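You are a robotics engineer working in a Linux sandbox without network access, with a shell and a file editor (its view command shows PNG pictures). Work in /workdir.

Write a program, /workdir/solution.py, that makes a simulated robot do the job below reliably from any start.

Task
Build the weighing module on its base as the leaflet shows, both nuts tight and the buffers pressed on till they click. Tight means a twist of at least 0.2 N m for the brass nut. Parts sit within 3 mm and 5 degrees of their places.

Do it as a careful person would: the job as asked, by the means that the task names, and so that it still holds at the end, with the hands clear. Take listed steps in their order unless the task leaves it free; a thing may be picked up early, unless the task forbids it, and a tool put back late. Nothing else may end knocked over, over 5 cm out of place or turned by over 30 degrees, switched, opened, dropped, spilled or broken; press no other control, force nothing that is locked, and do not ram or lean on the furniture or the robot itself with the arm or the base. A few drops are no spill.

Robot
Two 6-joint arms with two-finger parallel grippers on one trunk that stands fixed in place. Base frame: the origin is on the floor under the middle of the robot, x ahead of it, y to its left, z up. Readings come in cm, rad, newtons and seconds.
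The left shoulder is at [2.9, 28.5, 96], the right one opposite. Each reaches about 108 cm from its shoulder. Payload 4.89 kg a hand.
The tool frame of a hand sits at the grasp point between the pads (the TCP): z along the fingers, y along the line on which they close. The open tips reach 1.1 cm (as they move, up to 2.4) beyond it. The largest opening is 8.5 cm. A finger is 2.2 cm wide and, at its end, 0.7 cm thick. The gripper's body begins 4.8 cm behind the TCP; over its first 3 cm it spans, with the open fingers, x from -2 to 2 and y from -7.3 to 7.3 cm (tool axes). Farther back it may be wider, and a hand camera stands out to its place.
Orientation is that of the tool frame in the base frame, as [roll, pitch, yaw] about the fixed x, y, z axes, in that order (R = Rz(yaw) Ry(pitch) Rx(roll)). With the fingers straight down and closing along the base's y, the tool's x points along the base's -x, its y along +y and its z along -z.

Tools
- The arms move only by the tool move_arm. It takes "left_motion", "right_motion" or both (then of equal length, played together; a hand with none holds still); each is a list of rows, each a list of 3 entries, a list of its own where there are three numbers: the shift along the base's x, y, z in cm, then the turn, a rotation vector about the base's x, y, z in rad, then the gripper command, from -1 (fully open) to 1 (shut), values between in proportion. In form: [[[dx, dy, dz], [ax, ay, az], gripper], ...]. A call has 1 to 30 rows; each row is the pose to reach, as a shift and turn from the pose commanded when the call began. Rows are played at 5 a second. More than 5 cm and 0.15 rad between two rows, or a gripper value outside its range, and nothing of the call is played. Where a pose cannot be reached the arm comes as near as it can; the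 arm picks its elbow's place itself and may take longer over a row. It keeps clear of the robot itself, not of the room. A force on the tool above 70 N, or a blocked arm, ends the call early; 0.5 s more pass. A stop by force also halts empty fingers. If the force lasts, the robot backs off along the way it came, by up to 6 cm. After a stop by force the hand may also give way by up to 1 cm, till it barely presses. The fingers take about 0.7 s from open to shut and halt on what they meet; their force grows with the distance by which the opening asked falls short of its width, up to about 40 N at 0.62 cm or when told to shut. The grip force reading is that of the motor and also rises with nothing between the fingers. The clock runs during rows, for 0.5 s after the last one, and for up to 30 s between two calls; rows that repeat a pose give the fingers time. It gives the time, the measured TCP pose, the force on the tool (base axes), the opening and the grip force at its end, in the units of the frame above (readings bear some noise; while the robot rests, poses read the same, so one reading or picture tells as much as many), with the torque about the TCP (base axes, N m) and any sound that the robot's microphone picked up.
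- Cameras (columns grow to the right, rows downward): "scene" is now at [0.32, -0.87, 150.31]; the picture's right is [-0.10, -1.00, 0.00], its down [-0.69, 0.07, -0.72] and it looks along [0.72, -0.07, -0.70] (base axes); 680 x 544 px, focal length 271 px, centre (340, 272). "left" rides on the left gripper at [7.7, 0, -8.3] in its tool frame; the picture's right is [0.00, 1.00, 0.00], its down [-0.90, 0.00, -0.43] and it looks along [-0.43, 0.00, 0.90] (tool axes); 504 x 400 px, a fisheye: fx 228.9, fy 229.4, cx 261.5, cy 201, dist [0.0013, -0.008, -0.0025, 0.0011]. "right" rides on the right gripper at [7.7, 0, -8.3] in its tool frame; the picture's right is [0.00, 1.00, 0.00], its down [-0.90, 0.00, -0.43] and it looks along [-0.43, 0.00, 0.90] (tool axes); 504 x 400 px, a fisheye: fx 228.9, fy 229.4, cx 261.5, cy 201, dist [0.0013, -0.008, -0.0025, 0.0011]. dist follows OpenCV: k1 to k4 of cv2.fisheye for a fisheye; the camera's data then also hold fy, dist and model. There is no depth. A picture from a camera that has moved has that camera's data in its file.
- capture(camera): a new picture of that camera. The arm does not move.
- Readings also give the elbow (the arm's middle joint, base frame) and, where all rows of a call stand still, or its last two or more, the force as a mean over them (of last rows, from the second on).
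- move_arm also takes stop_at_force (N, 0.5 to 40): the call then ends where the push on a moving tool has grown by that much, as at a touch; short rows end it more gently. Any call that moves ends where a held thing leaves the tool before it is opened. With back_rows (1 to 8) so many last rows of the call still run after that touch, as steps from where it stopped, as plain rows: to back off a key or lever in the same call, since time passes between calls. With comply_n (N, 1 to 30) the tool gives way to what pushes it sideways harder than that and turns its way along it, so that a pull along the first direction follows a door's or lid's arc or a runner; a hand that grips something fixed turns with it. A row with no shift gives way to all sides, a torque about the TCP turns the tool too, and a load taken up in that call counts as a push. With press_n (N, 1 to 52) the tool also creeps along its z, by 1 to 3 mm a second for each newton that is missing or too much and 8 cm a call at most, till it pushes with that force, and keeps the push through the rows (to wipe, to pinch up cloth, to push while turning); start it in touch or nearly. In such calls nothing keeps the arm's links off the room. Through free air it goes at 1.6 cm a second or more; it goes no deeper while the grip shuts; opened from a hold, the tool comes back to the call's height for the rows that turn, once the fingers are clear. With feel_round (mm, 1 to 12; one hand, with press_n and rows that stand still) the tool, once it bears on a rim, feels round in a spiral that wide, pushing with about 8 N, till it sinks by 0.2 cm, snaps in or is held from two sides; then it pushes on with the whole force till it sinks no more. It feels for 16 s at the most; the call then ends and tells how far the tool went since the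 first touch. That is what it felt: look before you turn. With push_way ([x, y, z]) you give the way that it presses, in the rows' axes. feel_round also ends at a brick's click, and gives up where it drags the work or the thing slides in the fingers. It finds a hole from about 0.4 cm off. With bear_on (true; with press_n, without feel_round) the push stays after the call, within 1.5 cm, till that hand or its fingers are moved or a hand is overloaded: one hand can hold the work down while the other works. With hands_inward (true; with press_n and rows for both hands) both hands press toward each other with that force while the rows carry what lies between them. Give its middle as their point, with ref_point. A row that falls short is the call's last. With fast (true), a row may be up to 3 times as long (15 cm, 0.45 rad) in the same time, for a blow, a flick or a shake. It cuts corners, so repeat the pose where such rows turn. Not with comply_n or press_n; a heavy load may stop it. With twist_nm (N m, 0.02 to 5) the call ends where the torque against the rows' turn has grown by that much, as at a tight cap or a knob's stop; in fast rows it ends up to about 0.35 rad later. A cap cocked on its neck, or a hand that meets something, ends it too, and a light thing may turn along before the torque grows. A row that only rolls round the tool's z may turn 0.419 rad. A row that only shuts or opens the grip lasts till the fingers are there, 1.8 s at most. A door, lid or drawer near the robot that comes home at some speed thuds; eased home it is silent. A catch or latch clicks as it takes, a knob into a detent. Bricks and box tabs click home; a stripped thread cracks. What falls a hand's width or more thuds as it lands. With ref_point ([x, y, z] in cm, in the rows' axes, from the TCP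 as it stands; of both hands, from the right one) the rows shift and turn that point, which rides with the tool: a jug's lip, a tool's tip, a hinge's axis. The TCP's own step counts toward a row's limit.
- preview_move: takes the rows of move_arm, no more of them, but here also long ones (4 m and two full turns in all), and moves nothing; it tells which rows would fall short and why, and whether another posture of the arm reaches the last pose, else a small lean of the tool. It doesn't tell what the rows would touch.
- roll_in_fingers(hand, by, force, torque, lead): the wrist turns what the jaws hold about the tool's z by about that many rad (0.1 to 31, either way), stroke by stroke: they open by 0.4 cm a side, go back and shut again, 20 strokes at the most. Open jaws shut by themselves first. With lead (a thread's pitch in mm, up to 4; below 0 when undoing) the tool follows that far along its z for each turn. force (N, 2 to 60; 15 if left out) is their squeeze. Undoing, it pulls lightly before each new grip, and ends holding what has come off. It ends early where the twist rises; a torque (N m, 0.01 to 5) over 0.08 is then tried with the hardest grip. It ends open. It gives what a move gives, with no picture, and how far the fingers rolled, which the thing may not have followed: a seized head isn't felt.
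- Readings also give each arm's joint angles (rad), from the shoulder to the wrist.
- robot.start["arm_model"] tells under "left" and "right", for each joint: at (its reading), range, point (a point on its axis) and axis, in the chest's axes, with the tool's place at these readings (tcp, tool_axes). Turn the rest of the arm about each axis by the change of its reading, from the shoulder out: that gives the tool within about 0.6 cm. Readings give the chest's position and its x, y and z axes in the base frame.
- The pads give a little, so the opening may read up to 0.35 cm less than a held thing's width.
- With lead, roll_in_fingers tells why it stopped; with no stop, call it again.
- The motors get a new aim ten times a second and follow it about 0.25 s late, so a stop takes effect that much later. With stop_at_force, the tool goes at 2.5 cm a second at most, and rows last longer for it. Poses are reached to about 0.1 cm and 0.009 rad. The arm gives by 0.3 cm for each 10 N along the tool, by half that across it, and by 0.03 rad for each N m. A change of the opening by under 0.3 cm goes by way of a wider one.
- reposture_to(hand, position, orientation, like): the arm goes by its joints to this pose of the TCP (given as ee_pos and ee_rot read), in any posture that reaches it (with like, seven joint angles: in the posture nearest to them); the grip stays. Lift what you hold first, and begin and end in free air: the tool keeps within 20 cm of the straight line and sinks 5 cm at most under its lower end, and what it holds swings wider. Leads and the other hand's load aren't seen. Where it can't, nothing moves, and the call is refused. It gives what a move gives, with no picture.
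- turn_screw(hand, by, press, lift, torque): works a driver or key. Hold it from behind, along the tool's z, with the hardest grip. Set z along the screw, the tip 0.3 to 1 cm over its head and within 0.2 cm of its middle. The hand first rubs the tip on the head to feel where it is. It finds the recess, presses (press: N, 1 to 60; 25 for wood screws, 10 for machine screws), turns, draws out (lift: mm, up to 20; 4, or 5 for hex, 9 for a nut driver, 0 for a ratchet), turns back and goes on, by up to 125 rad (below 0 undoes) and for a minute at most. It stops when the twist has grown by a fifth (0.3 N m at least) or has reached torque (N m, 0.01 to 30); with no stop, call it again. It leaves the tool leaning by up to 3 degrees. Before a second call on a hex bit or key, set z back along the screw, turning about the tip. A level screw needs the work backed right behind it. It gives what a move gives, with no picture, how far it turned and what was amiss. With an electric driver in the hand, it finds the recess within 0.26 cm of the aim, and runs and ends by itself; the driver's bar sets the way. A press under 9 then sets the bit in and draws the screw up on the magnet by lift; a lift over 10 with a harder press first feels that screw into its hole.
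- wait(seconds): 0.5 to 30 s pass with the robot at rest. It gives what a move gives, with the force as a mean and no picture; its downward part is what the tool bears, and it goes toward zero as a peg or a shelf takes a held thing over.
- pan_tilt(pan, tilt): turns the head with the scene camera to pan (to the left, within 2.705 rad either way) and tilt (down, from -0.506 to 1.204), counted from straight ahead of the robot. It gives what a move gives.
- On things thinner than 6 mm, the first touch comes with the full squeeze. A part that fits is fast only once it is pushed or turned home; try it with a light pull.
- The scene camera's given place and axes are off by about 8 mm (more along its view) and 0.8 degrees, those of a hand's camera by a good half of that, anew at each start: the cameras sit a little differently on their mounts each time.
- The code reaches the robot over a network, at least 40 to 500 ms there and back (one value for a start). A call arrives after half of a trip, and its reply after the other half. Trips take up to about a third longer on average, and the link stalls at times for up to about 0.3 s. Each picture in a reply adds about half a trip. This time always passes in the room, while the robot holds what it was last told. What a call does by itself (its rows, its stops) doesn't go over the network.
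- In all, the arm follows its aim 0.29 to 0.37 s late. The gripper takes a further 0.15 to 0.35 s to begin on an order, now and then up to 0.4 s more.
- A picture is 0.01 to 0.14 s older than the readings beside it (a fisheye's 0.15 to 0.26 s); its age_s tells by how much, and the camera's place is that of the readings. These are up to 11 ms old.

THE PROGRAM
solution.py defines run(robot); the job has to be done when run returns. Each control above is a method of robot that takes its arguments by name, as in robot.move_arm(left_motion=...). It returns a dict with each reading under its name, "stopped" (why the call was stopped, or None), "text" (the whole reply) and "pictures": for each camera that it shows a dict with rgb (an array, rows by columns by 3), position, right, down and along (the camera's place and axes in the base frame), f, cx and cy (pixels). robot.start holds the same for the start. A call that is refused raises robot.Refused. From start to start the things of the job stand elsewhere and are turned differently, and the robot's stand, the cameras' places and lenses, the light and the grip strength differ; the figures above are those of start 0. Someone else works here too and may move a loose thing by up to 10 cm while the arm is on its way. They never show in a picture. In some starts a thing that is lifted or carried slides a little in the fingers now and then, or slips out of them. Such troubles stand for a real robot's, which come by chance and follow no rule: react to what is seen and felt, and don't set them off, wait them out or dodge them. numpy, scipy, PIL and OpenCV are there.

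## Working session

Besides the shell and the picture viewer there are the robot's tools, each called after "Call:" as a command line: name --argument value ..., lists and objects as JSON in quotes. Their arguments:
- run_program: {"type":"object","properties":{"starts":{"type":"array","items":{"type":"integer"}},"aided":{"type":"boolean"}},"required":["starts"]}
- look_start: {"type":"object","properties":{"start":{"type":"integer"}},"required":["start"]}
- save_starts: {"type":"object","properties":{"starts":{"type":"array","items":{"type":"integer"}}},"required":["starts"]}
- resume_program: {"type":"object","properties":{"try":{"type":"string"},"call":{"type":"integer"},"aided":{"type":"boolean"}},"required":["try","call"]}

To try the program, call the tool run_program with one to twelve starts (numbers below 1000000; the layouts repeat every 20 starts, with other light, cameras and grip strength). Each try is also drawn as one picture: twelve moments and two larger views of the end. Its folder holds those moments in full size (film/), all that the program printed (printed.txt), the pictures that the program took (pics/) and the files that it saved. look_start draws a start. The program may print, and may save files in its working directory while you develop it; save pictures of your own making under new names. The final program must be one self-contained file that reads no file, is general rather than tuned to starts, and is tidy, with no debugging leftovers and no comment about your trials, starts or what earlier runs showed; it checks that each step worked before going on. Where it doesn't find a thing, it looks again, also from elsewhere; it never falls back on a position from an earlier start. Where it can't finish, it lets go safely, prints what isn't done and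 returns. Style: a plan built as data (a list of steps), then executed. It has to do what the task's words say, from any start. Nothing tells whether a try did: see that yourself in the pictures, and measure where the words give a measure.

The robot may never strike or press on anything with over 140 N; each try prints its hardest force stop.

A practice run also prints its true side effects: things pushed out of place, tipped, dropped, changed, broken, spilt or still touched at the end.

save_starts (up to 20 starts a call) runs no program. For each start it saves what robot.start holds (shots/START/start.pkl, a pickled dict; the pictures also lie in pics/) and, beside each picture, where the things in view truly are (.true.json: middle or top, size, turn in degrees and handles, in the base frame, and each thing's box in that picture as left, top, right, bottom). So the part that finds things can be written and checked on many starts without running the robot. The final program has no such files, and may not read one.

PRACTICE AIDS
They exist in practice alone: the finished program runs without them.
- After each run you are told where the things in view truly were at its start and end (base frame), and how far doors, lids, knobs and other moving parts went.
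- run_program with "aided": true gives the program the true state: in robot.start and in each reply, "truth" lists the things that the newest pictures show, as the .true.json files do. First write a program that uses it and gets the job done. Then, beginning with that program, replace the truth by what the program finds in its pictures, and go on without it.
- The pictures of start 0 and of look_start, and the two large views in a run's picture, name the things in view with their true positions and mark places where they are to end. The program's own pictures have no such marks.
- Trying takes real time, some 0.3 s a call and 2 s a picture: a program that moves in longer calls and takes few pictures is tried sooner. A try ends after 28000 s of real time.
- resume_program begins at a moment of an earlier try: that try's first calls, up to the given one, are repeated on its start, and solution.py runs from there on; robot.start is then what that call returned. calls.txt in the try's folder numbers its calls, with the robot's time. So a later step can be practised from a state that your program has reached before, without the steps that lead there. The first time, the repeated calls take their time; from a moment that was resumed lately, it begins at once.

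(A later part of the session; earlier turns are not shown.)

```bash
cd /workdir/dev; cat p4_arm.py p5_bench.py p5_locate.py
```

```text
# ----------------------------------------------------------------------------
# An arm
# ----------------------------------------------------------------------------


class Arm:
    ROW_SHIFT, ROW_TURN = 4.0, 0.14
    WRIST_LIMIT = 2.92
    REST_AHEAD, REST_ASIDE = 52.0, 46.0    # where a hand waits while the other works

    def __init__(self, robot, name):
        self.robot, self.name, self.reply = robot, name, robot.start
        self.aim, self.grip = self.pose, -1.0
        self.held, self.width = None, 0.0    # the part in the fingers, posed in the tool frame, and its width there
        self.sounds = ""
        self.camera = Camera(robot.start["pictures"][name], self.pose)
        model = robot.start["arm_model"][name]
        points, axes = np.array(model["point"]), np.array(model["axis"])

        def link(a, b):
            return norm(np.cross(points[b] - points[a], axes[1]))

        self.shoulder = points[0] + robot.start["chest position"]
        self.span = link(1, 3) + link(3, 4)
        self.wrist_link = link(4, 6) if link(5, 6) < 1 else abs((points[6] - points[5]) @ axes[5])
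        self.hand_length = norm(np.cross(np.array(model["tcp"]) - points[5], axes[5]))
        self.side_step = float((points[5] - points[0]) @ axes[1])

    def read(self, name):
        return self.reply[f"{self.name}_{name}"]

    @property
    def side(self):
        return math.copysign(1, self.shoulder[1])

    @property
    def pose(self):
        return frame(self.read("ee_pos"), Rotation.from_euler("xyz", self.read("ee_rot")).as_rotvec())

    @property
    def opening(self):
        return self.read("grip_width")

    @property
    def gripping(self):
        return self.held is not None and self.opening > max(self.width - 0.6, 0.08)

    def posture(self, pose):
        """For a tool pose: the forearm's end, the arm's heading and the wrist's roll."""
        fx, fy, fz = fingers = pose[:3, 2]
        wrist = pose[:3, 3] - self.hand_length * fingers - self.shoulder
        heading = math.atan2(wrist[1], wrist[0]) - math.asin(self.side_step / max(math.hypot(*wrist[:2]), 20))
        c, s = math.cos(heading), math.sin(heading)
        outward = np.array([-fz * c, -fz * s, fx * c + fy * s]) / math.hypot(fz, fx * c + fy * s)
        forearm = wrist - self.side_step * np.array([-s, c, 0]) - self.wrist_link * outward
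        return forearm, heading, math.atan2(pose[:3, 1] @ -outward, pose[:3, 0] @ -outward)

    def wrist_joints(self, pose):
        """The middles of the wrist's housings."""
        forearm, heading, _ = self.posture(pose)
        end = self.shoulder + forearm
        return np.array([end, end + self.side_step * np.array([-math.sin(heading), math.cos(heading), 0]),
                         pose[:3, 3] - self.hand_length * pose[:3, 2]])

    def slack(self, pose):
        """How much farther the arm could stretch, or bring its wrist toward the waiting hand."""
        x, y = pose[:2, 3] - self.hand_length * pose[:2, 2]
        apart = 0.5 * (x - self.REST_AHEAD) + 0.87 * (self.side * y + self.REST_ASIDE)
        return min(self.span - norm(self.posture(pose)[0]), apart - 22)

    def roll(self, pose):
        return self.posture(pose)[2]

    def reaches(self, pose, slack=0.5):
        return self.slack(pose) > slack and abs(self.roll(pose)) < self.WRIST_LIMIT

    def within_reach(self, pose, slack=1.0):
        """The pose, drawn in toward the shoulder as far as the arm needs."""
        inward = self.shoulder[:2] - pose[:2, 3]
        while self.slack(pose) < slack:
            pose = shifted(pose, *(0.3 * inward / norm(inward)))
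        return pose

    def unwound(self, pose):
        """A tool pose as position, lean and the yaw that the wrist gets to without passing its stop."""
        axis = np.cross((0, 0, -1), pose[:3, 2])
        lean = axis / (norm(axis) + 1e-12) * math.acos(np.clip(-pose[2, 2], -1, 1))
        yaw = yaw_of(frame(turn=-lean) @ pose @ inverse(FINGERS_DOWN))
        _, heading, roll = self.posture(pose)
        return np.r_[pose[:3, 3], lean, heading + roll + wrap(yaw - heading - roll)]

    def path(self, *poses, step=ROW_SHIFT):
        """The poses of the rows that lead from the first tool pose through the others."""
        rows = []
        for a, b in zip(map(self.unwound, poses), map(self.unwound, poses[1:])):
            turn = math.hypot(norm(b[3:6] - a[3:6]), b[6] - a[6]) * 1.05
            count = math.ceil(max(norm(b[:3] - a[:3]) / step, turn / self.ROW_TURN, 1e-3))
            rows += [frame(p[:3], p[3:6]) @ flat(0, 0, 0, p[6]) @ FINGERS_DOWN for p in np.linspace(a, b, count + 1)[1:]]
        return rows

    def play(self, poses, **options):
        """Go through the poses in as few calls as may be. Tells whether the hand got through them."""
        while poses:
            count = next((k for k, pose in enumerate(poses[:30]) if norm(turn_between(self.aim, pose)) > 2.8), 30)
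            batch, poses = poses[:count], poses[count:]
            rows = [[(pose[:3, 3] - self.aim[:3, 3]).tolist(), turn_between(self.aim, pose).tolist(), self.grip] for pose in batch]
            self.reply = self.robot.move_arm(**{f"{self.name}_motion": rows}, **options)
            self.aim = batch[-1]
            self.sounds += f" {self.reply.get('heard', '')}"
            short = norm(self.pose[:3, 3] - self.aim[:3, 3])
            if self.reply["stopped"] or short > 2.5:
                self.aim = self.pose
                return False
            if short > 0.4 or norm(turn_between(self.aim, self.pose)) > 0.03:
                self.aim = self.pose
                poses = poses and self.path(self.aim, poses[0]) + poses[1:]
        return True

    def move(self, *goals, step=ROW_SHIFT, **options):
        """A move through free air; where it ends also corrects what the arm is thought to aim at."""
        poses = self.path(self.aim, *goals, step=step)
        arrived = self.play(poses + poses[-1:] * 2, **options)
        self.aim = blend(self.aim, self.pose, 0.5)
        return arrived

    def press(self, force, poses=None, **options):
        """Push along the fingers with that force, standing still or while going through the poses."""
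        self.play(poses or [self.aim] * 2, press_n=force, **options)
        self.aim = self.pose

    def use(self, control, **arguments):
        """Call one of the robot's other controls for this hand."""
        self.reply = getattr(self.robot, control)(hand=self.name, **arguments)
        self.aim = self.pose
        return self.reply

    def work_fingers(self, opening):
        """Open the fingers that wide; 0 shuts them."""
        grip = float(np.clip(1 - 2 * opening / FULL_OPENING, -1, 1))
        if grip != self.grip:
            self.grip = grip
            self.play([self.aim] * 2)


# ----------------------------------------------------------------------------
# What stands on the bench, and where the gripper has room
# ----------------------------------------------------------------------------

WORK_AREA = (58.0, 112.0, -72.0, 34.0)     # the stretch in front of the robot that is searched
USUAL_BENCH_HEIGHT = 74.0                  # a first guess; the base's edges give the true one
HAND = (Shape().box(-2, 2, -7.3, 7.3, -7.8, -4.8).box(-3.8, 3.8, -6.5, 6.5, -12, -7.8).box(-4, 4, -4, 4, -18, -12)
        .box(-5.5, 5.5, -5.5, 5.5, -30, -18).box(3, 9.7, -2.2, 2.2, -12, -7))
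HAND_BODY = HAND.surface(1.3)
WRIST_SIZE = 6.5


@functools.lru_cache(None)
def finger_points(opening):
    return finger_shape(opening).surface(0.6)


def region_about(point, half):
    return point[0] - half, point[0] + half, point[1] - half, point[1] + half


class Bench:
    MAP_STEP = 0.5
    MAP_AREA = (45.0, 130.0, -95.0, 50.0)

    def __init__(self):
        self.z = USUAL_BENCH_HEIGHT
        self.loose, self.built = [], {}
        self.astray = []    # parts that were let go or lost from view, each where it last was
        self.in_vain = []   # tool poses in which a grasp or a sweep has been tried
        self.plain = self.to_edge = self.to_tall = self.to_clutter = None

    @property
    def module(self):
        return list(self.built.values())

    @property
    def fallen(self):
        return [part for part in self.loose if part.fallen]

    def move_module(self, pose):
        """The base is at this pose now, and all that is built on it has gone along."""
        base, pose = self.built["base"], flat(*pose[:3, 3], yaw_of(pose))
        for part in self.module[1:]:
            part.pose = pose @ inverse(base.pose) @ part.pose
        base.pose = pose

    def lose(self, part):
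        self.loose.remove(part)
        self.astray.append(part)

    def count(self, kind):
        return sum(part.kind is kind for part in self.module + self.loose)

    def tries_like(self, tool):
        return sum(norm(tried[:3, 3] - tool[:3, 3]) < 0.8 and np.trace(tried[:3, :3].T @ tool[:3, :3]) > 2.95 for tried in self.in_vain)

    def points(self):
        return grid_points(*WORK_AREA, self.z, 1.0).reshape(-1, 3)

    def map_out(self, views):
        """Find the bench's edge, and whatever stands on it that is none of the parts."""
        points = grid_points(*self.MAP_AREA, self.z, self.MAP_STEP)
        bare, other = np.zeros(points.shape[:2], bool), np.zeros(points.shape[:2], bool)
        for view in views:
            shown = view.shows(points.reshape(-1, 3), self.module + self.loose).reshape(bare.shape)
            shown &= np.linalg.norm(points - view.pose[:3, 3], axis=2) < 62
            tint = sample(view.tint("bench"), view.pixels(points))
            bare |= shown & (tint > 0.5)
            other |= shown & (tint < 0.5)
        _, labels = cv2.connectedComponents(cv2.morphologyEx(np.uint8(bare), cv2.MORPH_OPEN, np.ones((3, 3))))
        top = labels == 1 + np.bincount(labels.ravel())[1:].argmax()
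        hull = cv2.fillConvexPoly(np.zeros(bare.shape, np.uint8), cv2.convexHull(cv2.findNonZero(np.uint8(top))), 1)
        self.to_edge = cv2.distanceTransform(hull, cv2.DIST_L2, 5) * self.MAP_STEP
        by_parts = ~self.is_apart(points.reshape(-1, 3), 2.5).reshape(bare.shape)
        self.plain = cv2.erode(cv2.morphologyEx(np.uint8(top | by_parts) & hull, cv2.MORPH_CLOSE, np.ones((5, 5))), np.ones((3, 3)))
        strange = np.uint8(other & ~bare & (self.to_edge > 1.5))
        clutter = cv2.morphologyEx(strange, cv2.MORPH_OPEN, np.ones((2, 2)))
        clutter.flat[~self.is_apart(points.reshape(-1, 3), 1.5)] = 0
        self.to_clutter = cv2.distanceTransform(1 - clutter, cv2.DIST_L2, 5) * self.MAP_STEP
        tall = cv2.morphologyEx(strange, cv2.MORPH_OPEN, np.ones((5, 5)))
        _, labels, stats, _ = cv2.connectedComponentsWithStats(tall)
        tall = (labels > 0) & (stats[labels, cv2.CC_STAT_AREA] * self.MAP_STEP ** 2 > 220)
        self.to_tall = cv2.distanceTransform(np.uint8(~tall), cv2.DIST_L2, 5) * self.MAP_STEP

    def avoid(self, spot):
        """Put nothing down near this spot."""
        points = grid_points(*self.MAP_AREA, self.z, self.MAP_STEP)
        self.to_clutter = np.minimum(self.to_clutter, np.linalg.norm(points[..., :2] - spot[:2], axis=2) - 3)

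    def look_up(self, chart, points):
        cells = np.rint((np.atleast_2d(points)[:, :2] - self.MAP_AREA[::2]) / self.MAP_STEP).astype(int)
        cells = np.clip(cells, 0, np.array(chart.shape) - 1)
        return chart[cells[:, 0], cells[:, 1]]

    def is_apart(self, points, margin, but=()):
        """Which of the points keep `margin` from the module and the loose parts."""
        apart = np.ones(len(points), bool)
        for part in self.module + self.loose:
            if part not in but:
                apart &= ~part.is_near(points, margin)
        return apart

    def is_free(self, points, margin, but=()):
        """Whether the points keep `margin` from all that stands on the bench."""
        if self.to_tall is not None:
            leaning_back = 0.2 * (points[:, 2] - self.z)
            if (self.look_up(self.to_tall, points - leaning_back[:, None] * (1, 0, 0)) < margin + 0.5).any():
                return False
        return self.is_apart(points, margin, but).all()

    def room(self, arm, tool, opening, but=(), margins=(1.0, 0.5, 0.2)):
        """The first of the margins that the fingers keep from everything; 0 if they keep none, or hand or wrist would touch."""
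        fingers, body, wrist = apply(tool, finger_points(round(opening, 1))), apply(tool, HAND_BODY), arm.wrist_joints(tool)
        if fingers[:, 2].min() < self.z + 0.02 or body[:, 2].min() < self.z + 0.8 or wrist[:, 2].min() < self.z + WRIST_SIZE + 4:
            return 0.0
        if not self.is_free(body, 0.6) or not self.is_free(wrist, WRIST_SIZE):
            return 0.0
        return next((margin for margin in margins if self.is_free(fingers, margin, but)), 0.0)

    def add_sightings(self, view, region):
        """Bring the list of standing parts up to date with a picture of that region."""
        def overlaps(part, others):
            return any(other.covers(part.centre) or part.covers(other.centre) for other in others)

        fixed, seen = self.module + self.fallen, []
        for kind in LOOSE_KINDS:
            if sum(part.kind is kind for part in self.module) < NEEDED[kind]:
                for part in detect(view, kind, self.z, region, fixed):
                    surer = [other for other in self.loose if other.kind is not kind and other.score > part.score]
                    if not overlaps(part, fixed + seen + surer):
                        seen.append(part)
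        self.loose = [part for part in self.loose if not overlaps(part, seen) and not self.is_gone(view, part)] + seen

    def is_gone(self, view, part):
        """Whether the picture shows bare bench where the part was."""
        points = part.centre + np.array([[0, 0, 0], [0.5, 0, 0], [-0.5, 0, 0], [0, 0.5, 0], [0, -0.5, 0]])
        return not part.fallen and view.shows(points).all() and sample(view.tint("bench"), view.pixels(points)).mean() > 0.6


# ----------------------------------------------------------------------------
# Finding a part that lies anyhow, from several pictures
# ----------------------------------------------------------------------------

VOXEL = 0.35


def colour_hull(bench, views, colour, points):
    """For each point, from 0 to 1, how far all pictures allow that something unknown of that colour is there."""
    def tint_at(view, points):
        tint = view.tint(colour)
        u, v = np.rint(view.pixels(points)).astype(int).T
        return tint[np.clip(v, 0, tint.shape[0] - 1), np.clip(u, 0, tint.shape[1] - 1)]

    others = bench.module + bench.loose
    hull, witnesses = np.float32(sum(tint_at(view, points) for view in views) > 0.8), np.zeros(len(points))
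    for view in views:
        left, eye = np.flatnonzero(hull), view.pose[:3, 3]
        shown, tint = view.shows(points[left], others), tint_at(view, points[left])
        unexplained = view.shows(eye + 3 * (points[left] - eye), [other for other in others if other.kind.colour == colour], 0.15)
        behind = eye + (points[left] - eye) * ((bench.z - eye[2]) / np.minimum(points[left, 2:] - eye[2], -1))
        hull[left] *= np.where(shown, ramp(tint, 0.1, 0.6), 1)
        witnesses[left] += shown * unexplained * bench.look_up(bench.plain, behind) * tint
    return hull * ramp(witnesses, 0.3, 1.6)


def patches_of(hull):
    """The cells of each of the hull's separate patches, the largest first."""
    labels, count = ndimage.label(ndimage.binary_dilation(hull > 0.4, iterations=2))
    patches = (np.argwhere((labels == k + 1) & (hull > 0.4)) for k in range(count))
    return sorted((cells for cells in patches if len(cells) >= 20), key=len, reverse=True)


def poses_in_hull(hull, corner, cells, look, count=1500):
    """Poses that put the look's outline snugly inside the hull, the best first; found by climbing from random starts in these cells."""
    dice, centre = np.random.default_rng(0), np.mean(look.outline.bounds(), 0)
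    spokes = look.outline.points[::max(1, len(look.outline.points) // 60)] - centre
    lengths = np.linalg.norm(spokes, axis=1, keepdims=True)
    inner, outer = 0.97 * spokes - 0.25 * spokes / lengths, spokes + 0.8 * spokes / lengths
    field = np.pad(ndimage.gaussian_filter(hull, 0.6) + 0.5 * ndimage.gaussian_filter(hull, 3), 1)

    def fill(points, matrices, places):
        taken = np.rint((points @ matrices.transpose(0, 2, 1) + places[:, None] - corner) / VOXEL).astype(int) + 1
        return field[tuple(np.clip(taken, 0, np.array(field.shape) - 1).transpose(2, 0, 1))].mean(1)

    def snugness(turns, places):
        matrices = turns.as_matrix()
        turned_away = np.maximum(0.65 * norm(look.up) - matrices[:, 2] @ look.up, 0)
        return fill(inner, matrices, places) - 0.6 * fill(outer, matrices, places) - 2 * turned_away

    turns, places = Rotation.from_quat(dice.normal(size=(count, 4))), corner + VOXEL * dice.choice(cells, count)
    scores = snugness(turns, places)
    for size in np.geomspace(0.6, 0.04, 60):
        new_turns = Rotation.from_rotvec(size * dice.normal(size=(count, 3))) * turns
        new_places = places + 0.25 * size * np.abs(inner).max() * dice.normal(size=(count, 3))
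        new_scores = snugness(new_turns, new_places)
        better = (new_scores > scores)[:, None]
        turns = Rotation.from_quat(np.where(better, new_turns.as_quat(), turns.as_quat()))
        places, scores = np.where(better, new_places, places), np.maximum(new_scores, scores)
    order = np.argsort(0.4 * fill(outer, turns.as_matrix(), places) - scores)
    return [frame(places[k], turns[k].as_rotvec()) @ frame(-centre) for k in order[:count // 2] if scores[k] > 0.15]


def plainest(kind, pose):
    """Of the poses that the part's form cannot tell apart, the one that is turned the least."""
    if kind is SPACER and pose[2, 2] < 0:
        return about(pose @ frame(kind.middle), frame(turn=(math.pi, 0, 0)), pose)
    if kind.period == 0:
        return flat(*pose[:3, 3], math.atan2(pose[1, 2], pose[0, 2])) @ frame(turn=(0, tilt_of(pose), 0))
    return pose


def unlike(kind, poses, count):
    """The first so many of the poses that differ from each other, and only a few at any one place."""
    def apart(a, b):
        turned = abs(a[:3, 0] @ b[:3, 0]) if kind.period == math.pi else a[:3, 0] @ b[:3, 0] if kind.period else 1
        return norm(apply(a, kind.middle) - apply(b, kind.middle)), min(turned, a[:3, 2] @ b[:3, 2])

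    kept = []
    for pose in (plainest(kind, pose) for pose in poses):
        gaps = [apart(pose, other) for other in kept]
        if not any(shift < 1.2 and cosine > 0.9 for shift, cosine in gaps) and sum(shift < 2.5 for shift, _ in gaps) < max(count / 3, 3):
            kept.append(pose)
        if len(kept) == count:
            break
    return kept


def locate(bench, views, kind, region):
    """A part of the kind, other than the known ones, that the pictures show in the region; None if there is none."""
    level, others = bench.z, bench.module + bench.loose
    corner = np.array([region[0], region[2], level + 0.1])
    size = np.ceil(np.array([region[1] - region[0], region[3] - region[2], 10 + kind.radius]) / VOXEL).astype(int)
    hull = colour_hull(bench, views, kind.colour, corner + VOXEL * np.indices(size).reshape(3, -1).T).reshape(size)

    def judged(pose, fallen):
        scores, shares = np.transpose([rate(view, kind, pose, others) for view in views])
        points = apply(pose, kind.surface)
        sunk = points[:, 2].min() < level - 0.4 or any(other.holds(points, 0.3).any() for other in bench.module)
        afloat = sum(points[:, 2].min() > level + gap and not any(other.is_near(points, gap).any() for other in others) for gap in (0.3, 1.5))
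        return Part(kind, plainest(kind, pose), scores @ shares / max(shares.sum(), 1.3) - 0.3 * sunk - 0.17 * afloat, fallen)

    def settled(pose):
        pivot, stages = frame(apply(pose, kind.middle)), (WIDE if kind is PAN else ()) + COARSE + FINE[2:]
        return judged(fit(views, kind, lambda x: about(pivot, frame(x[:3], x[3:]), pose), (1, 1, 1, 0.4, 0.4, 0.4), stages, others), True)

    def best(parts, count):
        return sorted(parts, key=lambda part: -part.score)[:count]

    found = best((settled(pose) for cells in patches_of(hull)[:4] for look in kind.looks
                  for pose in unlike(kind, poses_in_hull(hull, corner, cells, look), 20 // len(kind.looks))), 3)
    if not found:
        return None
    flipped = [about(part.pose @ frame((0, 0, kind.waist)), frame(turn=math.pi * axis), part.pose) for part in found for axis in np.eye(3)]
    part, = best(found + [settled(pose) for pose in flipped], 1)
    standing = judged(fit_standing(views, kind, flat(*part.centre[:2], level, yaw_of(part.pose)), others), False)
    upright = tilt_of(part.pose) < 0.13 and abs(part.pose[2, 3] - level) < 0.35
    return standing if upright or standing.score > part.score - 0.03 else part
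```

```bash
cd /workdir/dev; cat p6_plan.py
```

```text
# ----------------------------------------------------------------------------
# The plan, in the leaflet's order
# ----------------------------------------------------------------------------


@dataclass(frozen=True)
class Step:
    name: str
    kind: Kind
    onto: str       # the part whose pins take this one
    place: tuple    # in that part's frame
    pins: float     # how far the pins stand above the place
    fixing: str     # "slip", "screw", "click" or "lay"


PLAN = [
    Step("lower spacer", SPACER, "base", (-6.1, 0, 1.4), 4.1, "slip"),
    Step("load cell", CELL, "base", (-2.0, 0, 2.4), 3.1, "slip"),
    Step("lower nut", NUT, "base", (-7.2, 0, 4.6), 0.9, "screw"),
    Step("upper spacer", SPACER, "load cell", (4.1, 0, 2.2), 2.9, "slip"),
    Step("carrier", CARRIER, "load cell", (5.2, 0, 3.2), 1.9, "slip"),
    Step("upper nut", NUT, "load cell", (5.2, 0, 4.2), 0.9, "screw"),
    *[Step(f"buffer {k + 1}", BUFFER, "carrier", (x, y, 1.0), 0.9, "click") for k, (x, y) in enumerate(CORNERS)],
    Step("pan", PAN, "carrier", (0, 0, 3.1), 1.0, "lay"),
]
LAST_STEP = {step.kind: step for step in PLAN}
NEEDED = collections.Counter(step.kind for step in PLAN)


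class Trouble(Exception):
    """A try went wrong; the step may be tried again."""


class DeadEnd(Trouble):
    """Trying again would do harm, or no good."""


# ----------------------------------------------------------------------------
# Choosing grasps, places and ways
# ----------------------------------------------------------------------------

LEANS = [0] + [side * lean for lean in (0.05, 0.1, 0.2, 0.3, 0.42, 0.55, 0.7) for side in (1, -1)]
APPROACH = 5.0    # how far back along the fingers the hand waits and looks before a grasp
HOVER = 0.8       # how far above its pins a part waits while the hand looks at it
STEEP_LEANS = (0, 0.3, -0.3, 0.55, -0.55, 0.7, -0.7, -0.87, -1.02)
SWINGS = np.array([frame(turn=(roll, -lean, 0)) @ FINGERS_DOWN for lean in np.linspace(-1.05, 0.7, 36) for roll in np.linspace(-0.85, 0.85, 35)
                   if math.hypot(lean / (0.72 if lean > 0 else 1.06), roll / 0.86) < 1])    # in which the hand can set a part down


@dataclass(eq=False)
class Grasp:
    part: Part
    held: np.ndarray    # the part's pose in the tool frame
    width: float
    opening: float
    cost: float
    for_fitting: bool = False

    @property
    def tool(self):
        return self.part.pose @ inverse(self.held)


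def backed_off(tool, length):
    return tool @ frame((0, 0, -length))


def ways_to_hold(part):
    """Every grip of a standing part, with the camera on either side and the fingers at every lean."""
    for grip in part.kind.grips:
        for yaw in (grip.yaw, grip.yaw + math.pi):
            for lean in LEANS:
                sine = math.sin(lean)
                tips = flat(grip.x, grip.y, grip.z, yaw) @ tool_pose((1.1 * sine, 0, 1.1 * abs(sine)), 0, lean)
                held = inverse(backed_off(tips, tip_reach(grip.width)))
                yield Grasp(part, held, grip.width, grip.width, grip.cost + 4 * abs(lean), grip.for_fitting)


def release_for(held, width):
    """Over the origin: the tool pose in which a part, so held, is let go as nearly standing as may be."""
    kind = held.kind
    ups = SWINGS[:, 2, :3] @ held.pose[:3, :3]
    pose = SWINGS[np.argmin(np.arccos(np.clip(ups[:, 2], -1, 1)) + 0.3 * np.abs(ups) @ (kind.high - kind.middle))] @ held.pose
    pose = np.eye(4) if tilt_of(pose) < 0.06 else flat(0, 0, 0, -yaw_of(pose)) @ pose
    tool = pose @ inverse(held.pose)
    lowest = min(apply(pose, kind.surface)[:, 2].min(), apply(tool, HAND_BODY)[:, 2].min() - 0.85,
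                 *(apply(tool, finger_points(round(width + play, 1)))[:, 2].min() - 0.05 for play in (0, 0.8)))
    return shifted(tool, *-apply(pose, kind.middle)[:2], -lowest)


def ways_to_free(part):
    """Pinches of a part that lies anyhow. Those cost the least that are deep and let the hand stand the part up."""
    kind = part.kind
    pinches = [((grip.x, grip.y, kind.waist), (-math.sin(grip.yaw), math.cos(grip.yaw), 0), grip.width, grip.cost) for grip in kind.grips]
    pinches += [((x, y, thickness / 2), (0, 0, 1), thickness, 0.5) for x, y, thickness in kind.flat_grips]
    for (point, axis, width, cost), side, lean in itertools.product(pinches, (1, -1), STEEP_LEANS):
        x, y, z = side * part.pose[:3, :3] @ axis
        if abs(z) > 0.65:
            continue
        pads = flat(*apply(part.pose, point), math.atan2(-x, y)) @ frame(turn=(math.asin(z), 0, 0)) @ tool_pose((0, 0, 0), 0, lean)
        for aside, depth in itertools.product((0, 0.5, -0.5, 0.9, -0.9), (0.8, 0.5, 0.25, 0)):
            held = Part(kind, inverse(pads @ frame((aside, 0, depth - tip_reach(width)))) @ part.pose)
            let_go = release_for(held, width) @ held.pose
            fall = apply(let_go, kind.surface)[:, 2].min() + (apply(let_go, kind.middle) - kind.middle)[2]
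            awkward = cost + 1.5 * abs(z) + 0.8 * abs(lean) + abs(aside) + 1.2 * (0.8 - depth)
            yield Grasp(part, held.pose, width, width, 2 + awkward + 4 * tilt_of(let_go) + 1.2 * fall)


def shuts_freely(bench, arm, grasp):
    """Whether the fingers meet nothing but the faces that they are to grip."""
    kind = grasp.part.kind
    for opening, back in itertools.product((grasp.width + 0.4, grasp.opening), (0, 1.5, 3)):
        held = shifted(grasp.held, dz=back)
        if (finger_shape(opening).contains(apply(held, kind.surface), 0.1).any()
                or kind.shape.contains(apply(inverse(held), finger_points(round(opening, 1))), 0.1).any()):
            return False
    return bench.room(arm, grasp.tool, grasp.width, [grasp.part], margins=(0.08,)) > 0


def has_room(bench, arm, grasp):
    """Whether the open fingers can come down round the part; sets the opening and adds to the cost."""
    for play, cost in ((1.8, 0.0), (1.1, 0.4)):
        room = 1.0
        for back in (0, 2.5, APPROACH):
            room = room and min(room, bench.room(arm, backed_off(grasp.tool, back), grasp.width + play, [grasp.part]))
        if room:
            grasp.opening, grasp.cost = grasp.width + play, grasp.cost + cost + 1 - room
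            if not grasp.part.fallen or shuts_freely(bench, arm, grasp):
                return True
    return False


def best_grasp(bench, arm, part, suits=lambda grasp: True):
    """The cheapest grasp that the arm reaches, that has room and that suits; None if there is none."""
    grasps = [grasp for grasp in (ways_to_free if part.fallen else ways_to_hold)(part)
              if arm.reaches(grasp.tool) and arm.reaches(shifted(backed_off(grasp.tool, APPROACH), dz=1))]
    for grasp in grasps:
        grasp.cost += 0.15 * abs(arm.roll(grasp.tool)) + 0.7 * bench.tries_like(grasp.tool)
    best = None
    for grasp in sorted(grasps, key=lambda grasp: grasp.cost):
        if best and grasp.cost > best.cost:
            break
        if has_room(bench, arm, grasp) and (not best or grasp.cost < best.cost) and suits(grasp):
            best = grasp
    return best


@dataclass(eq=False)
class Sweep:
    """A way to move a part with the tips of the shut fingers: they bear on its top, or else push it from behind."""
    arm: Arm
    first: np.ndarray
    shift: np.ndarray
    on_top: bool
    worth: float


def sweeps(bench, arm, part, margin):
    """The ways to bring a part out into the open in which the fingers keep `margin` from everything else."""
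    others, body = [other for other in bench.module + bench.loose if other is not part], apply(part.pose, part.kind.surface)
    cloud, fingers = np.vstack([apply(other.pose, other.kind.surface) for other in others]), finger_shape(0)
    top, foot = np.r_[part.centre[:2], body[:, 2].max()], np.r_[part.centre[:2], body[:, 2].min() + 0.4]
    walls = cloud[cloud[:, 2] > foot[2] + 0.1, :2]

    def worth(shift):
        spot = top + shift
        cramped = 0.15 * max(3 - arm.slack(tool_pose(spot)), 0) + 0.3 * max(10 - bench.look_up(bench.to_tall, spot)[0], 0)
        return min(np.linalg.norm(walls - spot[:2], axis=1).min(), part.kind.radius + 3.8) - cramped - 0.08 * norm(shift)

    def slides(shift):
        return bench.look_up(bench.to_edge, top + shift)[0] > 6 and not any(
            other.kind.shape.contains(apply(inverse(other.pose), body + shift + (0, 0, 0.3)), -0.15).any() for other in others)

    def passes(tool):
        points = apply(inverse(tool), cloud)
        return (not fingers.contains(points, margin).any() and not HAND.contains(points, 2 * margin).any()
                and arm.reaches(tool) and bench.is_free(apply(tool, HAND_BODY), 0.6, others + [part]))

    def starts(tips):
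        """Where the tips may begin, the lanes that they may then take, and how far off the top's middle they are."""
        for aside in [np.zeros(3), *(0.7 * part.kind.high[1] * ways[::2])]:
            yield shifted(tips, *(top + aside)), lanes, aside
        for lane in lanes:
            first = shifted(tips, *foot)
            while any(part.holds(apply(backed_off(first, back), finger_points(0)), -0.25).any() for back in (0, 1.5)):
                first = shifted(first, *(-0.4 * lane[0]))
            yield first, [lane], None

    ways = ring(12) @ others[0].pose[:3, :3].T
    lanes = [list(itertools.takewhile(slides, np.arange(0.7, 8, 0.7)[:, None] * way)) for way in ways]
    lanes = [lane for lane in lanes if lane and max(map(worth, lane)) > worth(0) + 0.3]
    for (x, y, _), lean in itertools.product(ways, STEEP_LEANS):
        tips = tool_pose((0, 0, 0), math.atan2(y, x), lean) @ frame((-1.1 * np.sign(lean), 0, -tip_reach(0)))
        for first, open_lanes, aside in starts(tips) if arm.reaches(shifted(tips, *top)) else ():
            on_top = aside is not None
            if (not all(passes(backed_off(first, back)) for back in np.arange(-0.3 * on_top, APPROACH))
                    or not bench.room(arm, backed_off(first, APPROACH), 0)):
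                continue
            for lane in open_lanes:
                shift = max(itertools.takewhile(lambda shift: passes(shifted(first, *shift)), lane), key=worth, default=0)
                if worth(shift) > worth(0) + 0.3:
                    awkward = 0.4 * abs(lean) + 0.05 * abs(arm.roll(first)) + bench.tries_like(first)
                    awkward += 0.5 + aside @ shift / norm(shift) + 0.6 * norm(aside) if on_top else 0
                    yield Sweep(arm, first, shift, on_top, worth(shift) - awkward)


def place_of(bench, step):
    return bench.built[step.onto].pose @ frame(step.place)


def foreseen(bench, step):
    """The bench as it will be when the step's turn has come."""
    later, turn = copy.copy(bench), PLAN.index(step)
    later.built = dict(bench.built)
    later.loose = [part for part in bench.loose if PLAN.index(LAST_STEP[part.kind]) >= turn]
    for earlier in PLAN[:turn]:
        later.built.setdefault(earlier.name, Part(earlier.kind, place_of(later, earlier)))
    return later


def seat_for(bench, arm, step, held, width, spare=0.0):
    """The pose in which a part, so held, is best set on its place; None if the hand cannot do that."""
    lean = math.acos(np.clip(-held[2, 2], -1, 1))
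    if lean > {"slip": 0.4, "lay": 0.45, "click": 0.25, "screw": 0.07}[step.fixing]:
        return None
    seats = [place_of(bench, step) @ flat(0, 0, 0, yaw) for yaw in np.arange(0, 2 * math.pi - 0.01, step.kind.period or math.pi / 10)]
    roll = 2.2 if step.fixing == "screw" else 0.0
    for seat in sorted(seats, key=lambda seat: abs(arm.roll(seat @ inverse(held)) - roll)):
        tool = seat @ inverse(held)
        if (arm.reaches(tool, 0.5 + spare) and arm.reaches(shifted(tool, dz=step.pins + HOVER), 0.3 + spare)
                and bench.room(arm, tool, width + 1.0, margins=(0.03,))):
            return seat
    return None


def hold_on_nut(arm, foot):
    """The tool pose for turning a nut that stands at `foot`: on its axis, and as upright as the arm reaches."""
    grip, axis = NUT.grips[0], np.cross(foot - arm.shoulder, (0, 0, 1))
    upright = backed_off(tool_pose(foot + (0, 0, grip.z), arm.unwound(arm.aim)[6]), tip_reach(grip.width))
    poses = [about(frame(foot + (0, 0, NUT.waist)), frame(turn=lean * axis / norm(axis)), upright) for lean in np.arange(0, 0.08, 0.005)]
    return next((pose for pose in poses if arm.slack(pose) > 0.15), poses[-1])


def direct_grasp(bench, arm, part, step):
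    """A grasp with which the part can go straight to its place; if may be, with reach to spare for its swinging between the pads."""
    def with_spare(spare):
        return best_grasp(bench, arm, part, lambda grasp: grasp.for_fitting
                          and seat_for(bench, arm, step, grasp.held, grasp.width, spare) is not None)

    grasp = with_spare(0.0)
    return grasp and step.fixing == "slip" and with_spare(1.0) or grasp


def free_spot(bench, arm, fitter, step):
    """A pose on the bench at which `arm` can stand the part that it holds, so that `fitter` can take it on."""
    kind, later, release = arm.held.kind, foreseen(bench, step), release_for(arm.held, arm.width)
    here, goal = apply(arm.aim @ arm.held.pose, kind.middle), place_of(later, step)[:3, 3]
    spots = grid_points(*WORK_AREA, bench.z, 2.5).reshape(-1, 3)
    spots = [spot for spot in spots[bench.look_up(bench.to_edge, spots) > kind.high[1] + 4]
             if fitter.slack(tool_pose(spot + (0, 0, APPROACH + 3))) > 1.5]
    spots.sort(key=lambda spot: distance(spot, here) + 0.5 * distance(spot, goal) - 2 * min(bench.look_up(bench.to_edge, spot)[0], 12))
    yaws = sorted(np.arange(0, 2 * math.pi - 0.01, math.pi / 8), key=lambda yaw: abs(arm.roll(flat(*goal, yaw) @ release)))
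    extent = np.vstack([kind.surface, apply(release @ arm.held.pose, kind.surface)])

    def has_space(place, margin):
        points, tool = apply(place, extent), place @ release
        return (arm.reaches(tool) and arm.reaches(shifted(backed_off(tool, APPROACH), dz=1))
                and bench.look_up(bench.to_edge, points).min() > 2.5 and bench.look_up(bench.to_clutter, points).min() > 3.5
                and bench.is_free(points, margin)
                and all(bench.room(arm, backed_off(tool, back), arm.width + 0.8, margins=(0.8,)) for back in (0, 2.5, APPROACH)))

    for margin in (2.5, 1.2) if tilt_of(release @ arm.held.pose) < 0.06 else (5.0, 2.5):
        places = (flat(*spot, yaw) for spot in spots if bench.is_free(spot[None], min(kind.high[1], 1.5) + margin) for yaw in yaws)
        for place in itertools.islice((place for place in places if has_space(place, margin)), 60):
            if direct_grasp(later, fitter, Part(kind, place), step):
                return place
    raise Trouble(f"no free spot for the {kind.name}")


def is_clear(bench, arm, tool, margin):
    """Whether the hand, and what it holds, can be at that pose."""
    if not arm.reaches(tool, 0.1) or not bench.room(arm, tool, arm.opening, margins=(margin,)):
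        return False
    if arm.held is None:
        return True
    points = apply(tool @ arm.held.pose, arm.held.kind.surface)
    return points[:, 2].min() > bench.z + margin and bench.is_free(points, margin)


def way_to(bench, arm, goal):
    """Poses that lead the hand up, across and down to the goal. A part is carried low, just above the loose ones."""
    start = arm.aim
    line = [start] + arm.path(start, goal, step=1.5)
    floors = np.full(len(line), max(start[2, 3], goal[2, 3]))
    if arm.held:
        tallest = max([part.kind.high[2] for part in bench.loose], default=0) + 0.6
        floors = np.array([pose[2, 3] + bench.z + tallest - apply(pose @ arm.held.pose, arm.held.kind.surface)[:, 2].min() for pose in line])
        floors[[0, -1]] = np.maximum(floors[[0, -1]], (start[2, 3], goal[2, 3]))

    def at(pose, height):
        return arm.within_reach(shifted(pose, dz=height - pose[2, 3]), 0.2)

    def least_height(pose, floor, margin):
        for height in floor + np.r_[0:8, 8:20:2]:
            raised = at(pose, height)
            near_end = min(norm(raised[:3, 3] - end[:3, 3]) for end in (start, goal)) < 2 * margin + 1
            if is_clear(bench, arm, raised, 0.3 if near_end else margin):
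                return height
        return math.inf

    slopes = np.array([[0.65 * max(distance(a[:2, 3], b[:2, 3]) - 3.2, 0) for a in line] for b in line])
    for margin in (1.5, 0.6):
        heights = (np.array([least_height(pose, floor, margin) for pose, floor in zip(line, floors)]) - slopes).max(1)
        if np.isfinite(heights).all():
            way = [at(pose, height) for pose, height in zip(line, heights)]
            return way[:-1:2] + [way[-1], goal]
    return None


def viewpoint(arm, target, away, yaw=0.0, lean=0.0):
    """A tool pose from which the hand's camera sees the target, clear of the fingers."""
    pose = tool_pose((0, 0, 0), yaw, lean)
    eye, sight = (pose @ arm.camera.mount)[:3, 3], pose[:3, :3] @ (-0.25, 0, 0.968)
    return arm.within_reach(shifted(pose, *(np.array(target) - away * sight - eye)))


def viewpoint_over(bench, arm, tool):
    """Back along the fingers from a tool pose, as far as the hand needs with its present opening."""
    poses = [arm.within_reach(backed_off(tool, APPROACH + more), 0.2) for more in (0, 2, 4, 7)]
    return next((pose for pose in poses if is_clear(bench, arm, pose, 0.6)), poses[-1])
```

```bash
cd /workdir/dev; sed -n 1,330p p7_job.py
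```

```text
# ----------------------------------------------------------------------------
# The job
# ----------------------------------------------------------------------------

TIGHT = 0.3          # N m with which the nuts are done up
TIGHT_ENOUGH = 0.22  # where the pads cannot give that much
PITCH = 1.0          # mm
LEAST_ROLL = 15      # rad; a nut that is tight sooner has jammed on its way down
SEATED = 0.3         # a part that stops higher above its place than this is not home
TRIES = 8            # for each step
PLACE_TOLERANCE = 0.3
SKEW_TOLERANCE = 0.25  # how far aside a part's turning under its nut may take its ends
ANGLE_TOLERANCE = math.radians(4)
STUDY_ANGLES = ((-1.4, 0.3), (0, 0.45), (1.4, 0.3), (2.7, 0.1))


class Job:
    def __init__(self, robot):
        self.robot, self.bench = robot, Bench()
        self.left, self.right = Arm(robot, "left"), Arm(robot, "right")
        self.base_astray = self.nut_loosened = False

    # -- moving and looking

    def travel(self, arm, goal):
        way = way_to(self.bench, arm, goal)
        if way is None:
            raise Trouble("no clear way for the hand")
        if not arm.move(*way, step=3.0 if arm.held else Arm.ROW_SHIFT):
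            raise Trouble(f"the hand was stopped on its way: {arm.reply['stopped'] or 'it fell short'}")

    def park(self, arm):
        """Take the hand back to its own side, high above the bench's front."""
        goal = tool_pose((Arm.REST_AHEAD, arm.side * Arm.REST_ASIDE, self.bench.z + 26))
        if norm(arm.aim[:3, 3] - goal[:3, 3]) > 1:
            self.travel(arm, goal)

    def take_turn(self, arm):
        self.park(self.left if arm is self.right else self.right)

    def look(self, arm):
        picture = self.robot.capture(camera=arm.name)["pictures"][arm.name]
        arm.camera.note_mount(picture, arm.pose)
        return View(picture, arm.camera, arm.opening, self.bench.points())

    def look_from(self, arm, pose):
        self.travel(arm, pose)
        return self.look(arm)

    # -- getting to know the bench

    def survey(self):
        """Pictures of the whole work area from above, each with the region that it shows well."""
        x0, x1, y0, y1 = WORK_AREA
        shots = []
        for arm, stops in ((self.left, (0.68, 0.86)), (self.right, (0.56, 0.38, 0.2))):
            self.take_turn(arm)
            for share in stops:
                y = y0 + share * (y1 - y0)
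                view = self.look_from(arm, viewpoint(arm, ((x0 + x1) / 2 - 4, y, self.bench.z), 34))
                shots.append((view, (x0, x1, max(y - 24, y0), min(y + 24, y1))))
        return shots

    def find_base(self, shots):
        """Its brass stop tells which way round the base stands; once built on, it is taken to have kept that way."""
        known, found = self.bench.built.get("base"), []
        for view, region in shots:
            for pose in candidates(view, BASE, self.bench.z, region, ()):
                pose = fit_standing([view], BASE, pose)
                score, share = agreement(view, BASE, pose)
                ways = [pose, pose @ flat(0, 0, 0, math.pi)]
                stop = grid_points(2.4, 4, -0.8, 0.8, 2, 0.2)
                signs = [way[:3, 0] @ known.pose[:3, 0] if known else sample(view.tint("brass"), view.pixels(apply(way, stop))).mean()
                         for way in ways]
                if score > 0.4 and share > 0.5 and max(signs) > 0.1:
                    found.append(Part(BASE, ways[int(np.argmax(signs))], score * share))
        if not found:
            raise Trouble("the base is not to be seen")
        best = max(found, key=lambda part: part.score)
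        self.bench.built.setdefault("base", best)
        self.bench.move_module(best.pose)

    def track_base(self, views, doubt, fitted=()):
        """See whether the base, which stands loose, is still where it was; follow it where it has gone by more than `doubt`."""
        bench, base = self.bench, self.bench.built["base"]
        others = bench.module[1:] + bench.loose + list(fitted)
        poses = [fit_standing(views, BASE, base.pose, others, stages, 0.3) for stages in (FINE, COARSE)]
        near, far = [(*max(agreement(view, BASE, pose, others) for view in views), pose) for pose in poses]
        score, share, pose = far if far[0] > near[0] + 0.08 else near
        if share > 0.4 and score < 0.35:
            self.base_astray = True
            raise Trouble("the base is not where it was")
        if share > 0.4 and score > 0.6:
            ends = [(-8, 0, 0), (8, 0, 0)]
            moved = np.linalg.norm(apply(pose, ends) - apply(base.pose, ends), axis=1).max()
            bench.move_module(blend(base.pose, pose, 1.0 if moved > doubt else 0.3 if moved < 0.2 else 0.0))

    def feel_height(self):
        """Touch the base's plate with the shut fingers, to learn how high it and the bench are."""
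        arm, base = self.right, self.bench.built["base"]
        spot = min((apply(base.pose, (0, y, PLATE)) for y in (-4, 4)), key=lambda spot: distance(spot, arm.shoulder))
        touch = backed_off(tool_pose(spot), tip_reach(0))
        self.travel(arm, shifted(touch, dz=6))
        arm.work_fingers(0)
        arm.move(shifted(touch, dz=2))
        touched = not arm.play(arm.path(arm.aim, shifted(touch, dz=-1.5), step=0.12), stop_at_force=3)
        error = arm.pose[2, 3] - touch[2, 3]
        arm.move(shifted(touch, dz=6))
        arm.work_fingers(FULL_OPENING)
        if not touched:
            raise Trouble("the base's plate was not felt")
        base.pose = shifted(base.pose, dz=error)
        self.bench.z = base.pose[2, 3]

    def circle_base(self, arm, angles):
        middle = apply(self.bench.built["base"].pose, (0, 0, PLATE))
        self.take_turn(arm)
        return [self.look_from(arm, viewpoint(arm, middle, 21, yaw, lean)) for yaw, lean in angles]

    def calibrate(self, views, slack):
        """Find where a hand's camera truly sits from its pictures of the base, whose place may be off by `slack`."""
        base, camera = self.bench.built["base"], views[0].camera
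        first, correction = base.pose, camera.correction

        def arrange(x):
            camera.correction = correction @ frame(x[:3], x[3:6])
            return shifted(first, *x[6:9]) @ flat(0, 0, 0, x[9])

        spread = np.r_[0.5, 0.5, 0.5, 0.015, 0.015, 0.015, slack, 0.05 * slack[0]] + 1e-5
        base.pose = fit(views, BASE, arrange, spread, WIDE[1:] + COARSE + FINE[2:], self.bench.loose)
        self.bench.z = base.pose[2, 3]
        if np.median([agreement(view, BASE, base.pose, self.bench.loose)[0] for view in views]) < 0.6:
            camera.correction, base.pose = correction, first
            raise Trouble("the pictures of the base do not agree")

    def take_stock(self, shots):
        self.bench.loose = []
        for view, region in shots:
            self.bench.add_sightings(view, region)
        self.bench.map_out([view for view, _ in shots])

    def prepare(self):
        shots = self.survey()
        self.find_base(shots)
        self.take_stock(shots)
        views = self.circle_base(self.right, ((-2.2, 0), (-1.4, 0), (-0.7, 0.35), (0, 0), (0.7, 0.35), (1.6, 0), (2.4, -0.2)))
        self.calibrate(views, (1, 1, 1))
        self.feel_height()
        self.calibrate(views, (1, 1, 0))
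        self.calibrate(self.circle_base(self.left, ((-1.6, 0.2), (-0.6, 0.3), (0.5, 0.2))), (0, 0, 0))
        self.take_stock(shots)

    # -- fetching a part

    def study(self, kind, spot):
        """Look at a spot from all sides for a part that may lie anyhow. Tells whether it is found."""
        bench, away = self.bench, 30 if kind is PAN else 25
        for _ in range(2):
            target = (*spot[:2], bench.z + 1.5)
            arm = max((self.right, self.left), key=lambda arm: min(arm.slack(tool_pose(target)), 3))
            heading = arm.posture(tool_pose(target))[1]
            self.take_turn(arm)
            poses = [viewpoint(arm, target, away, heading + yaw, lean) for yaw, lean in STUDY_ANGLES]
            self.travel(arm, viewpoint(arm, target, away, heading))
            arm.work_fingers(FULL_OPENING)
            views = [self.look(arm)] + [self.look_from(arm, pose) for pose in poses if is_clear(bench, arm, pose, 1.0)]
            self.track_base(views, 1.0)
            part = locate(bench, views, kind, region_about(spot, 18))
            if part is None or part.score < 0.3:
                return False
            if part.score > 0.6 and distance(part.centre, spot) < 8:
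                break
            spot = part.centre
        among_other_things = bench.look_up(bench.to_clutter, part.centre)[0] < 2.5
        if part.score < (0.72 if among_other_things else 0.48):
            return False
        bench.loose.append(part)
        return True

    def search(self, kind):
        """Look over the whole bench again; then closely wherever something like the part shows, and round the module."""
        bench, shots = self.bench, self.survey()
        known = [part for part in bench.loose if part.kind is kind]
        for view, region in shots:
            bench.add_sightings(view, region)
        hints = [part for part in bench.loose if part.kind is kind and not any(other.covers(part.centre) for other in known)]
        bench.loose = [part for part in bench.loose if part not in hints]
        views, base = [view for view, _ in shots], bench.built["base"]
        hints += filter(None, (locate(bench, views, kind, region) for _, region in shots))
        spots = [hint.centre for hint in sorted(hints, key=lambda hint: -hint.score) if hint.score > 0.25]
        spots += [apply(base.pose, (x, y, 0)) for x, y in ((0, 0), (0, 14), (22, 0), (-22, 0))]
        return any(self.study(kind, spot) for k, spot in enumerate(spots) if all(distance(spot, tried) > 6 for tried in spots[:k]))

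    def find_strays(self):
        bench = self.bench
        while bench.astray:
            part = bench.astray[0]
            if not self.study(part.kind, part.centre) and bench.count(part.kind) < NEEDED[part.kind]:
                self.search(part.kind)
            bench.astray.remove(part)

    def choose(self, step):
        """The arm and the grasp for the step's next move, and whether that takes the part straight to its place.

        A part that has fallen, or that the growing module would shut in, is moved first. None if no grasp has room.
        """
        bench, arms = self.bench, (self.right, self.left)

        def moves(parts):
            return [(arm, grasp, False) for part in parts for arm in arms if (grasp := best_grasp(bench, arm, part))]

        def gets_shut_in(part):
            last = LAST_STEP[part.kind]
            return part.score > 0.65 and last.name not in bench.built and not any(best_grasp(foreseen(bench, last), arm, part) for arm in arms)

        parts = [part for part in bench.loose if part.kind is step.kind]
        options = moves(bench.fallen) if bench.fallen else (
            moves(filter(gets_shut_in, bench.loose))
            or [(self.right, grasp, True) for part in parts if (grasp := direct_grasp(bench, self.right, part, step))]
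            or moves(parts))
        return min(options, key=lambda option: option[1].cost - 2 * option[1].part.score, default=None)

    def sweep_out(self, part):
        """Bring a part that the fingers cannot get round out into the open."""
        bench = self.bench
        for margin in (0.25, 0, -0.3):
            if options := [sweep for arm in (self.right, self.left) for sweep in sweeps(bench, arm, part, margin)]:
                break
        else:
            bench.lose(part)
            raise Trouble(f"the fingers have no room at the {part.kind.name}")
        sweep = max(options, key=lambda sweep: sweep.worth)
        arm, first, near = sweep.arm, sweep.first, backed_off(sweep.first, 0.8)
        bench.in_vain.append(first)
        self.take_turn(arm)
        self.travel(arm, viewpoint_over(bench, arm, first))
        arm.work_fingers(0)
        arm.move(backed_off(first, APPROACH))
        rows = arm.path(arm.aim, near, step=0.4) + arm.path(near, backed_off(first, -0.8 * sweep.on_top), step=0.12)
        touched = not arm.play(rows, stop_at_force=3)
        if (inverse(first) @ arm.pose)[2, 3] > -0.9 and touched >= sweep.on_top:
            start = arm.aim
            if sweep.on_top:
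                arm.press(4, arm.path(start, shifted(start, *sweep.shift), step=0.3), push_way=[0, 0, -1])
            else:
                arm.move(shifted(start, *sweep.shift), step=0.2, stop_at_force=6)
            part.pose = shifted(part.pose, *(arm.aim - start)[:2, 3])
        arm.move(backed_off(arm.aim, APPROACH), step=0.5, stop_at_force=10)
        bench.lose(part)

    def sight(self, arm, part):
        """Look again at a loose part and at what is round it. Tells whether it is still about where it was."""
        bench, view, before = self.bench, self.look(arm), part.centre
        bench.loose.remove(part)
        others = bench.module + bench.loose
        poses = [fit_standing([view], part.kind, part.pose, others, stages) for stages in (FINE, COARSE)]
        score, share, pose = max(((*rate(view, part.kind, pose, others), pose) for pose in poses), key=lambda rated: rated[0])
        if part.fallen and score > 0.4 and share > 0.25:
            part.pose = pose
            bench.loose.append(part)
            return distance(before, part.centre) < 1.5
        bench.add_sightings(view, region_about(before, 16))
        rivals = [other for other in bench.loose if other.kind is part.kind and part.covers(other.centre)]
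        if part.fallen or score < max([0.55] + [rival.score - 0.03 for rival in rivals]) or share < 0.25:
            bench.loose = [other for other in bench.loose if other not in rivals or (other.score > 0.65 and not part.fallen)]
            if bench.count(part.kind) < NEEDED[part.kind]:
                bench.astray.append(part)
            return False
        part.pose = pose
        bench.loose = [other for other in bench.loose if not part.covers(other.centre)] + [part]
        return distance(before, part.centre) < 1.5

    def close_in(self, arm, grasp):
        """Bring the open hand over the part and look. Tells whether the grasp still holds good."""
        self.take_turn(arm)
        self.travel(arm, viewpoint_over(self.bench, arm, grasp.tool))
        arm.work_fingers(grasp.opening)
        return self.sight(arm, grasp.part) and arm.reaches(grasp.tool, 0.2) and has_room(self.bench, arm, grasp)

    def pick(self, arm, grasp):
        """Come down round the part, see that it is there, take it and lift it. Tells whether that worked."""
        part, above = grasp.part, backed_off(grasp.tool, APPROACH)
        arm.work_fingers(grasp.opening)
        arm.move(above)
        if arm.move(backed_off(grasp.tool, 3.2), grasp.tool, step=0.4, stop_at_force=8) and self.sight(arm, part):
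            off = inverse(arm.pose) @ grasp.tool
            if norm(off[:2, 3]) < 0.5 and norm(turn_between(np.eye(4), off)) < (0.12 if part.kind.period else 0.25):
                if norm(off[:2, 3]) > 0.15:
                    arm.move(grasp.tool, step=0.1, stop_at_force=8)
                    off = inverse(arm.pose) @ grasp.tool
                arm.work_fingers(0)
                if -0.45 < arm.opening - grasp.width < 0.15 and arm.opening > 0.03:
                    self.bench.loose.remove(part)
                    arm.held, arm.width = Part(part.kind, shifted(grasp.held, off[0, 3], 0, off[2, 3])), grasp.width
                    self.lift(arm)
                    return True
                arm.work_fingers(max(grasp.opening, arm.opening + 1))
        self.bench.in_vain.append(grasp.tool)
        arm.move(above, step=1.5)
        if part in self.bench.loose:
            self.bench.lose(part)
        return False

    def lift(self, arm):
        """Raise the part that has just been gripped clear of all that is round it."""
        kind = arm.held.kind
        points = apply(arm.aim @ arm.held.pose, kind.surface)
        rise = next((dz for dz in range(2, 7) if self.bench.is_apart(points + (0, 0, dz), 1.5).all()), 7)
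        if not arm.move(arm.within_reach(shifted(arm.aim, dz=rise), 0.2), step=0.5, stop_at_force=12):
            if arm.gripping:
                self.bench.astray.append(self.let_go(arm, APPROACH))
            raise Trouble(f"the {kind.name} did not come up with the hand")

    def measure_hold(self, arm):
        """Look at the part in the fingers and bring its pose there up to date."""
        view, held = self.look(arm), arm.held
        pose, score = fit_held(view, held, arm.width)
        if not arm.gripping or score < 0.35:
            raise Trouble(f"the {held.kind.name} is not in the fingers as it should be")
        held.pose = inverse(view.tool) @ pose
        return view

    def let_go(self, arm, back, play=1.2):
        """Open the fingers a little and draw them away. Gives the part as it was let go."""
        part = Part(arm.held.kind, arm.pose @ arm.held.pose)
        arm.work_fingers(arm.width + play)
        arm.held = None
        arm.move(backed_off(arm.aim, 1.5), step=0.4)
        arm.move(arm.within_reach(backed_off(arm.aim, back - 1.5), 0.2), step=1.5)
        return part
```

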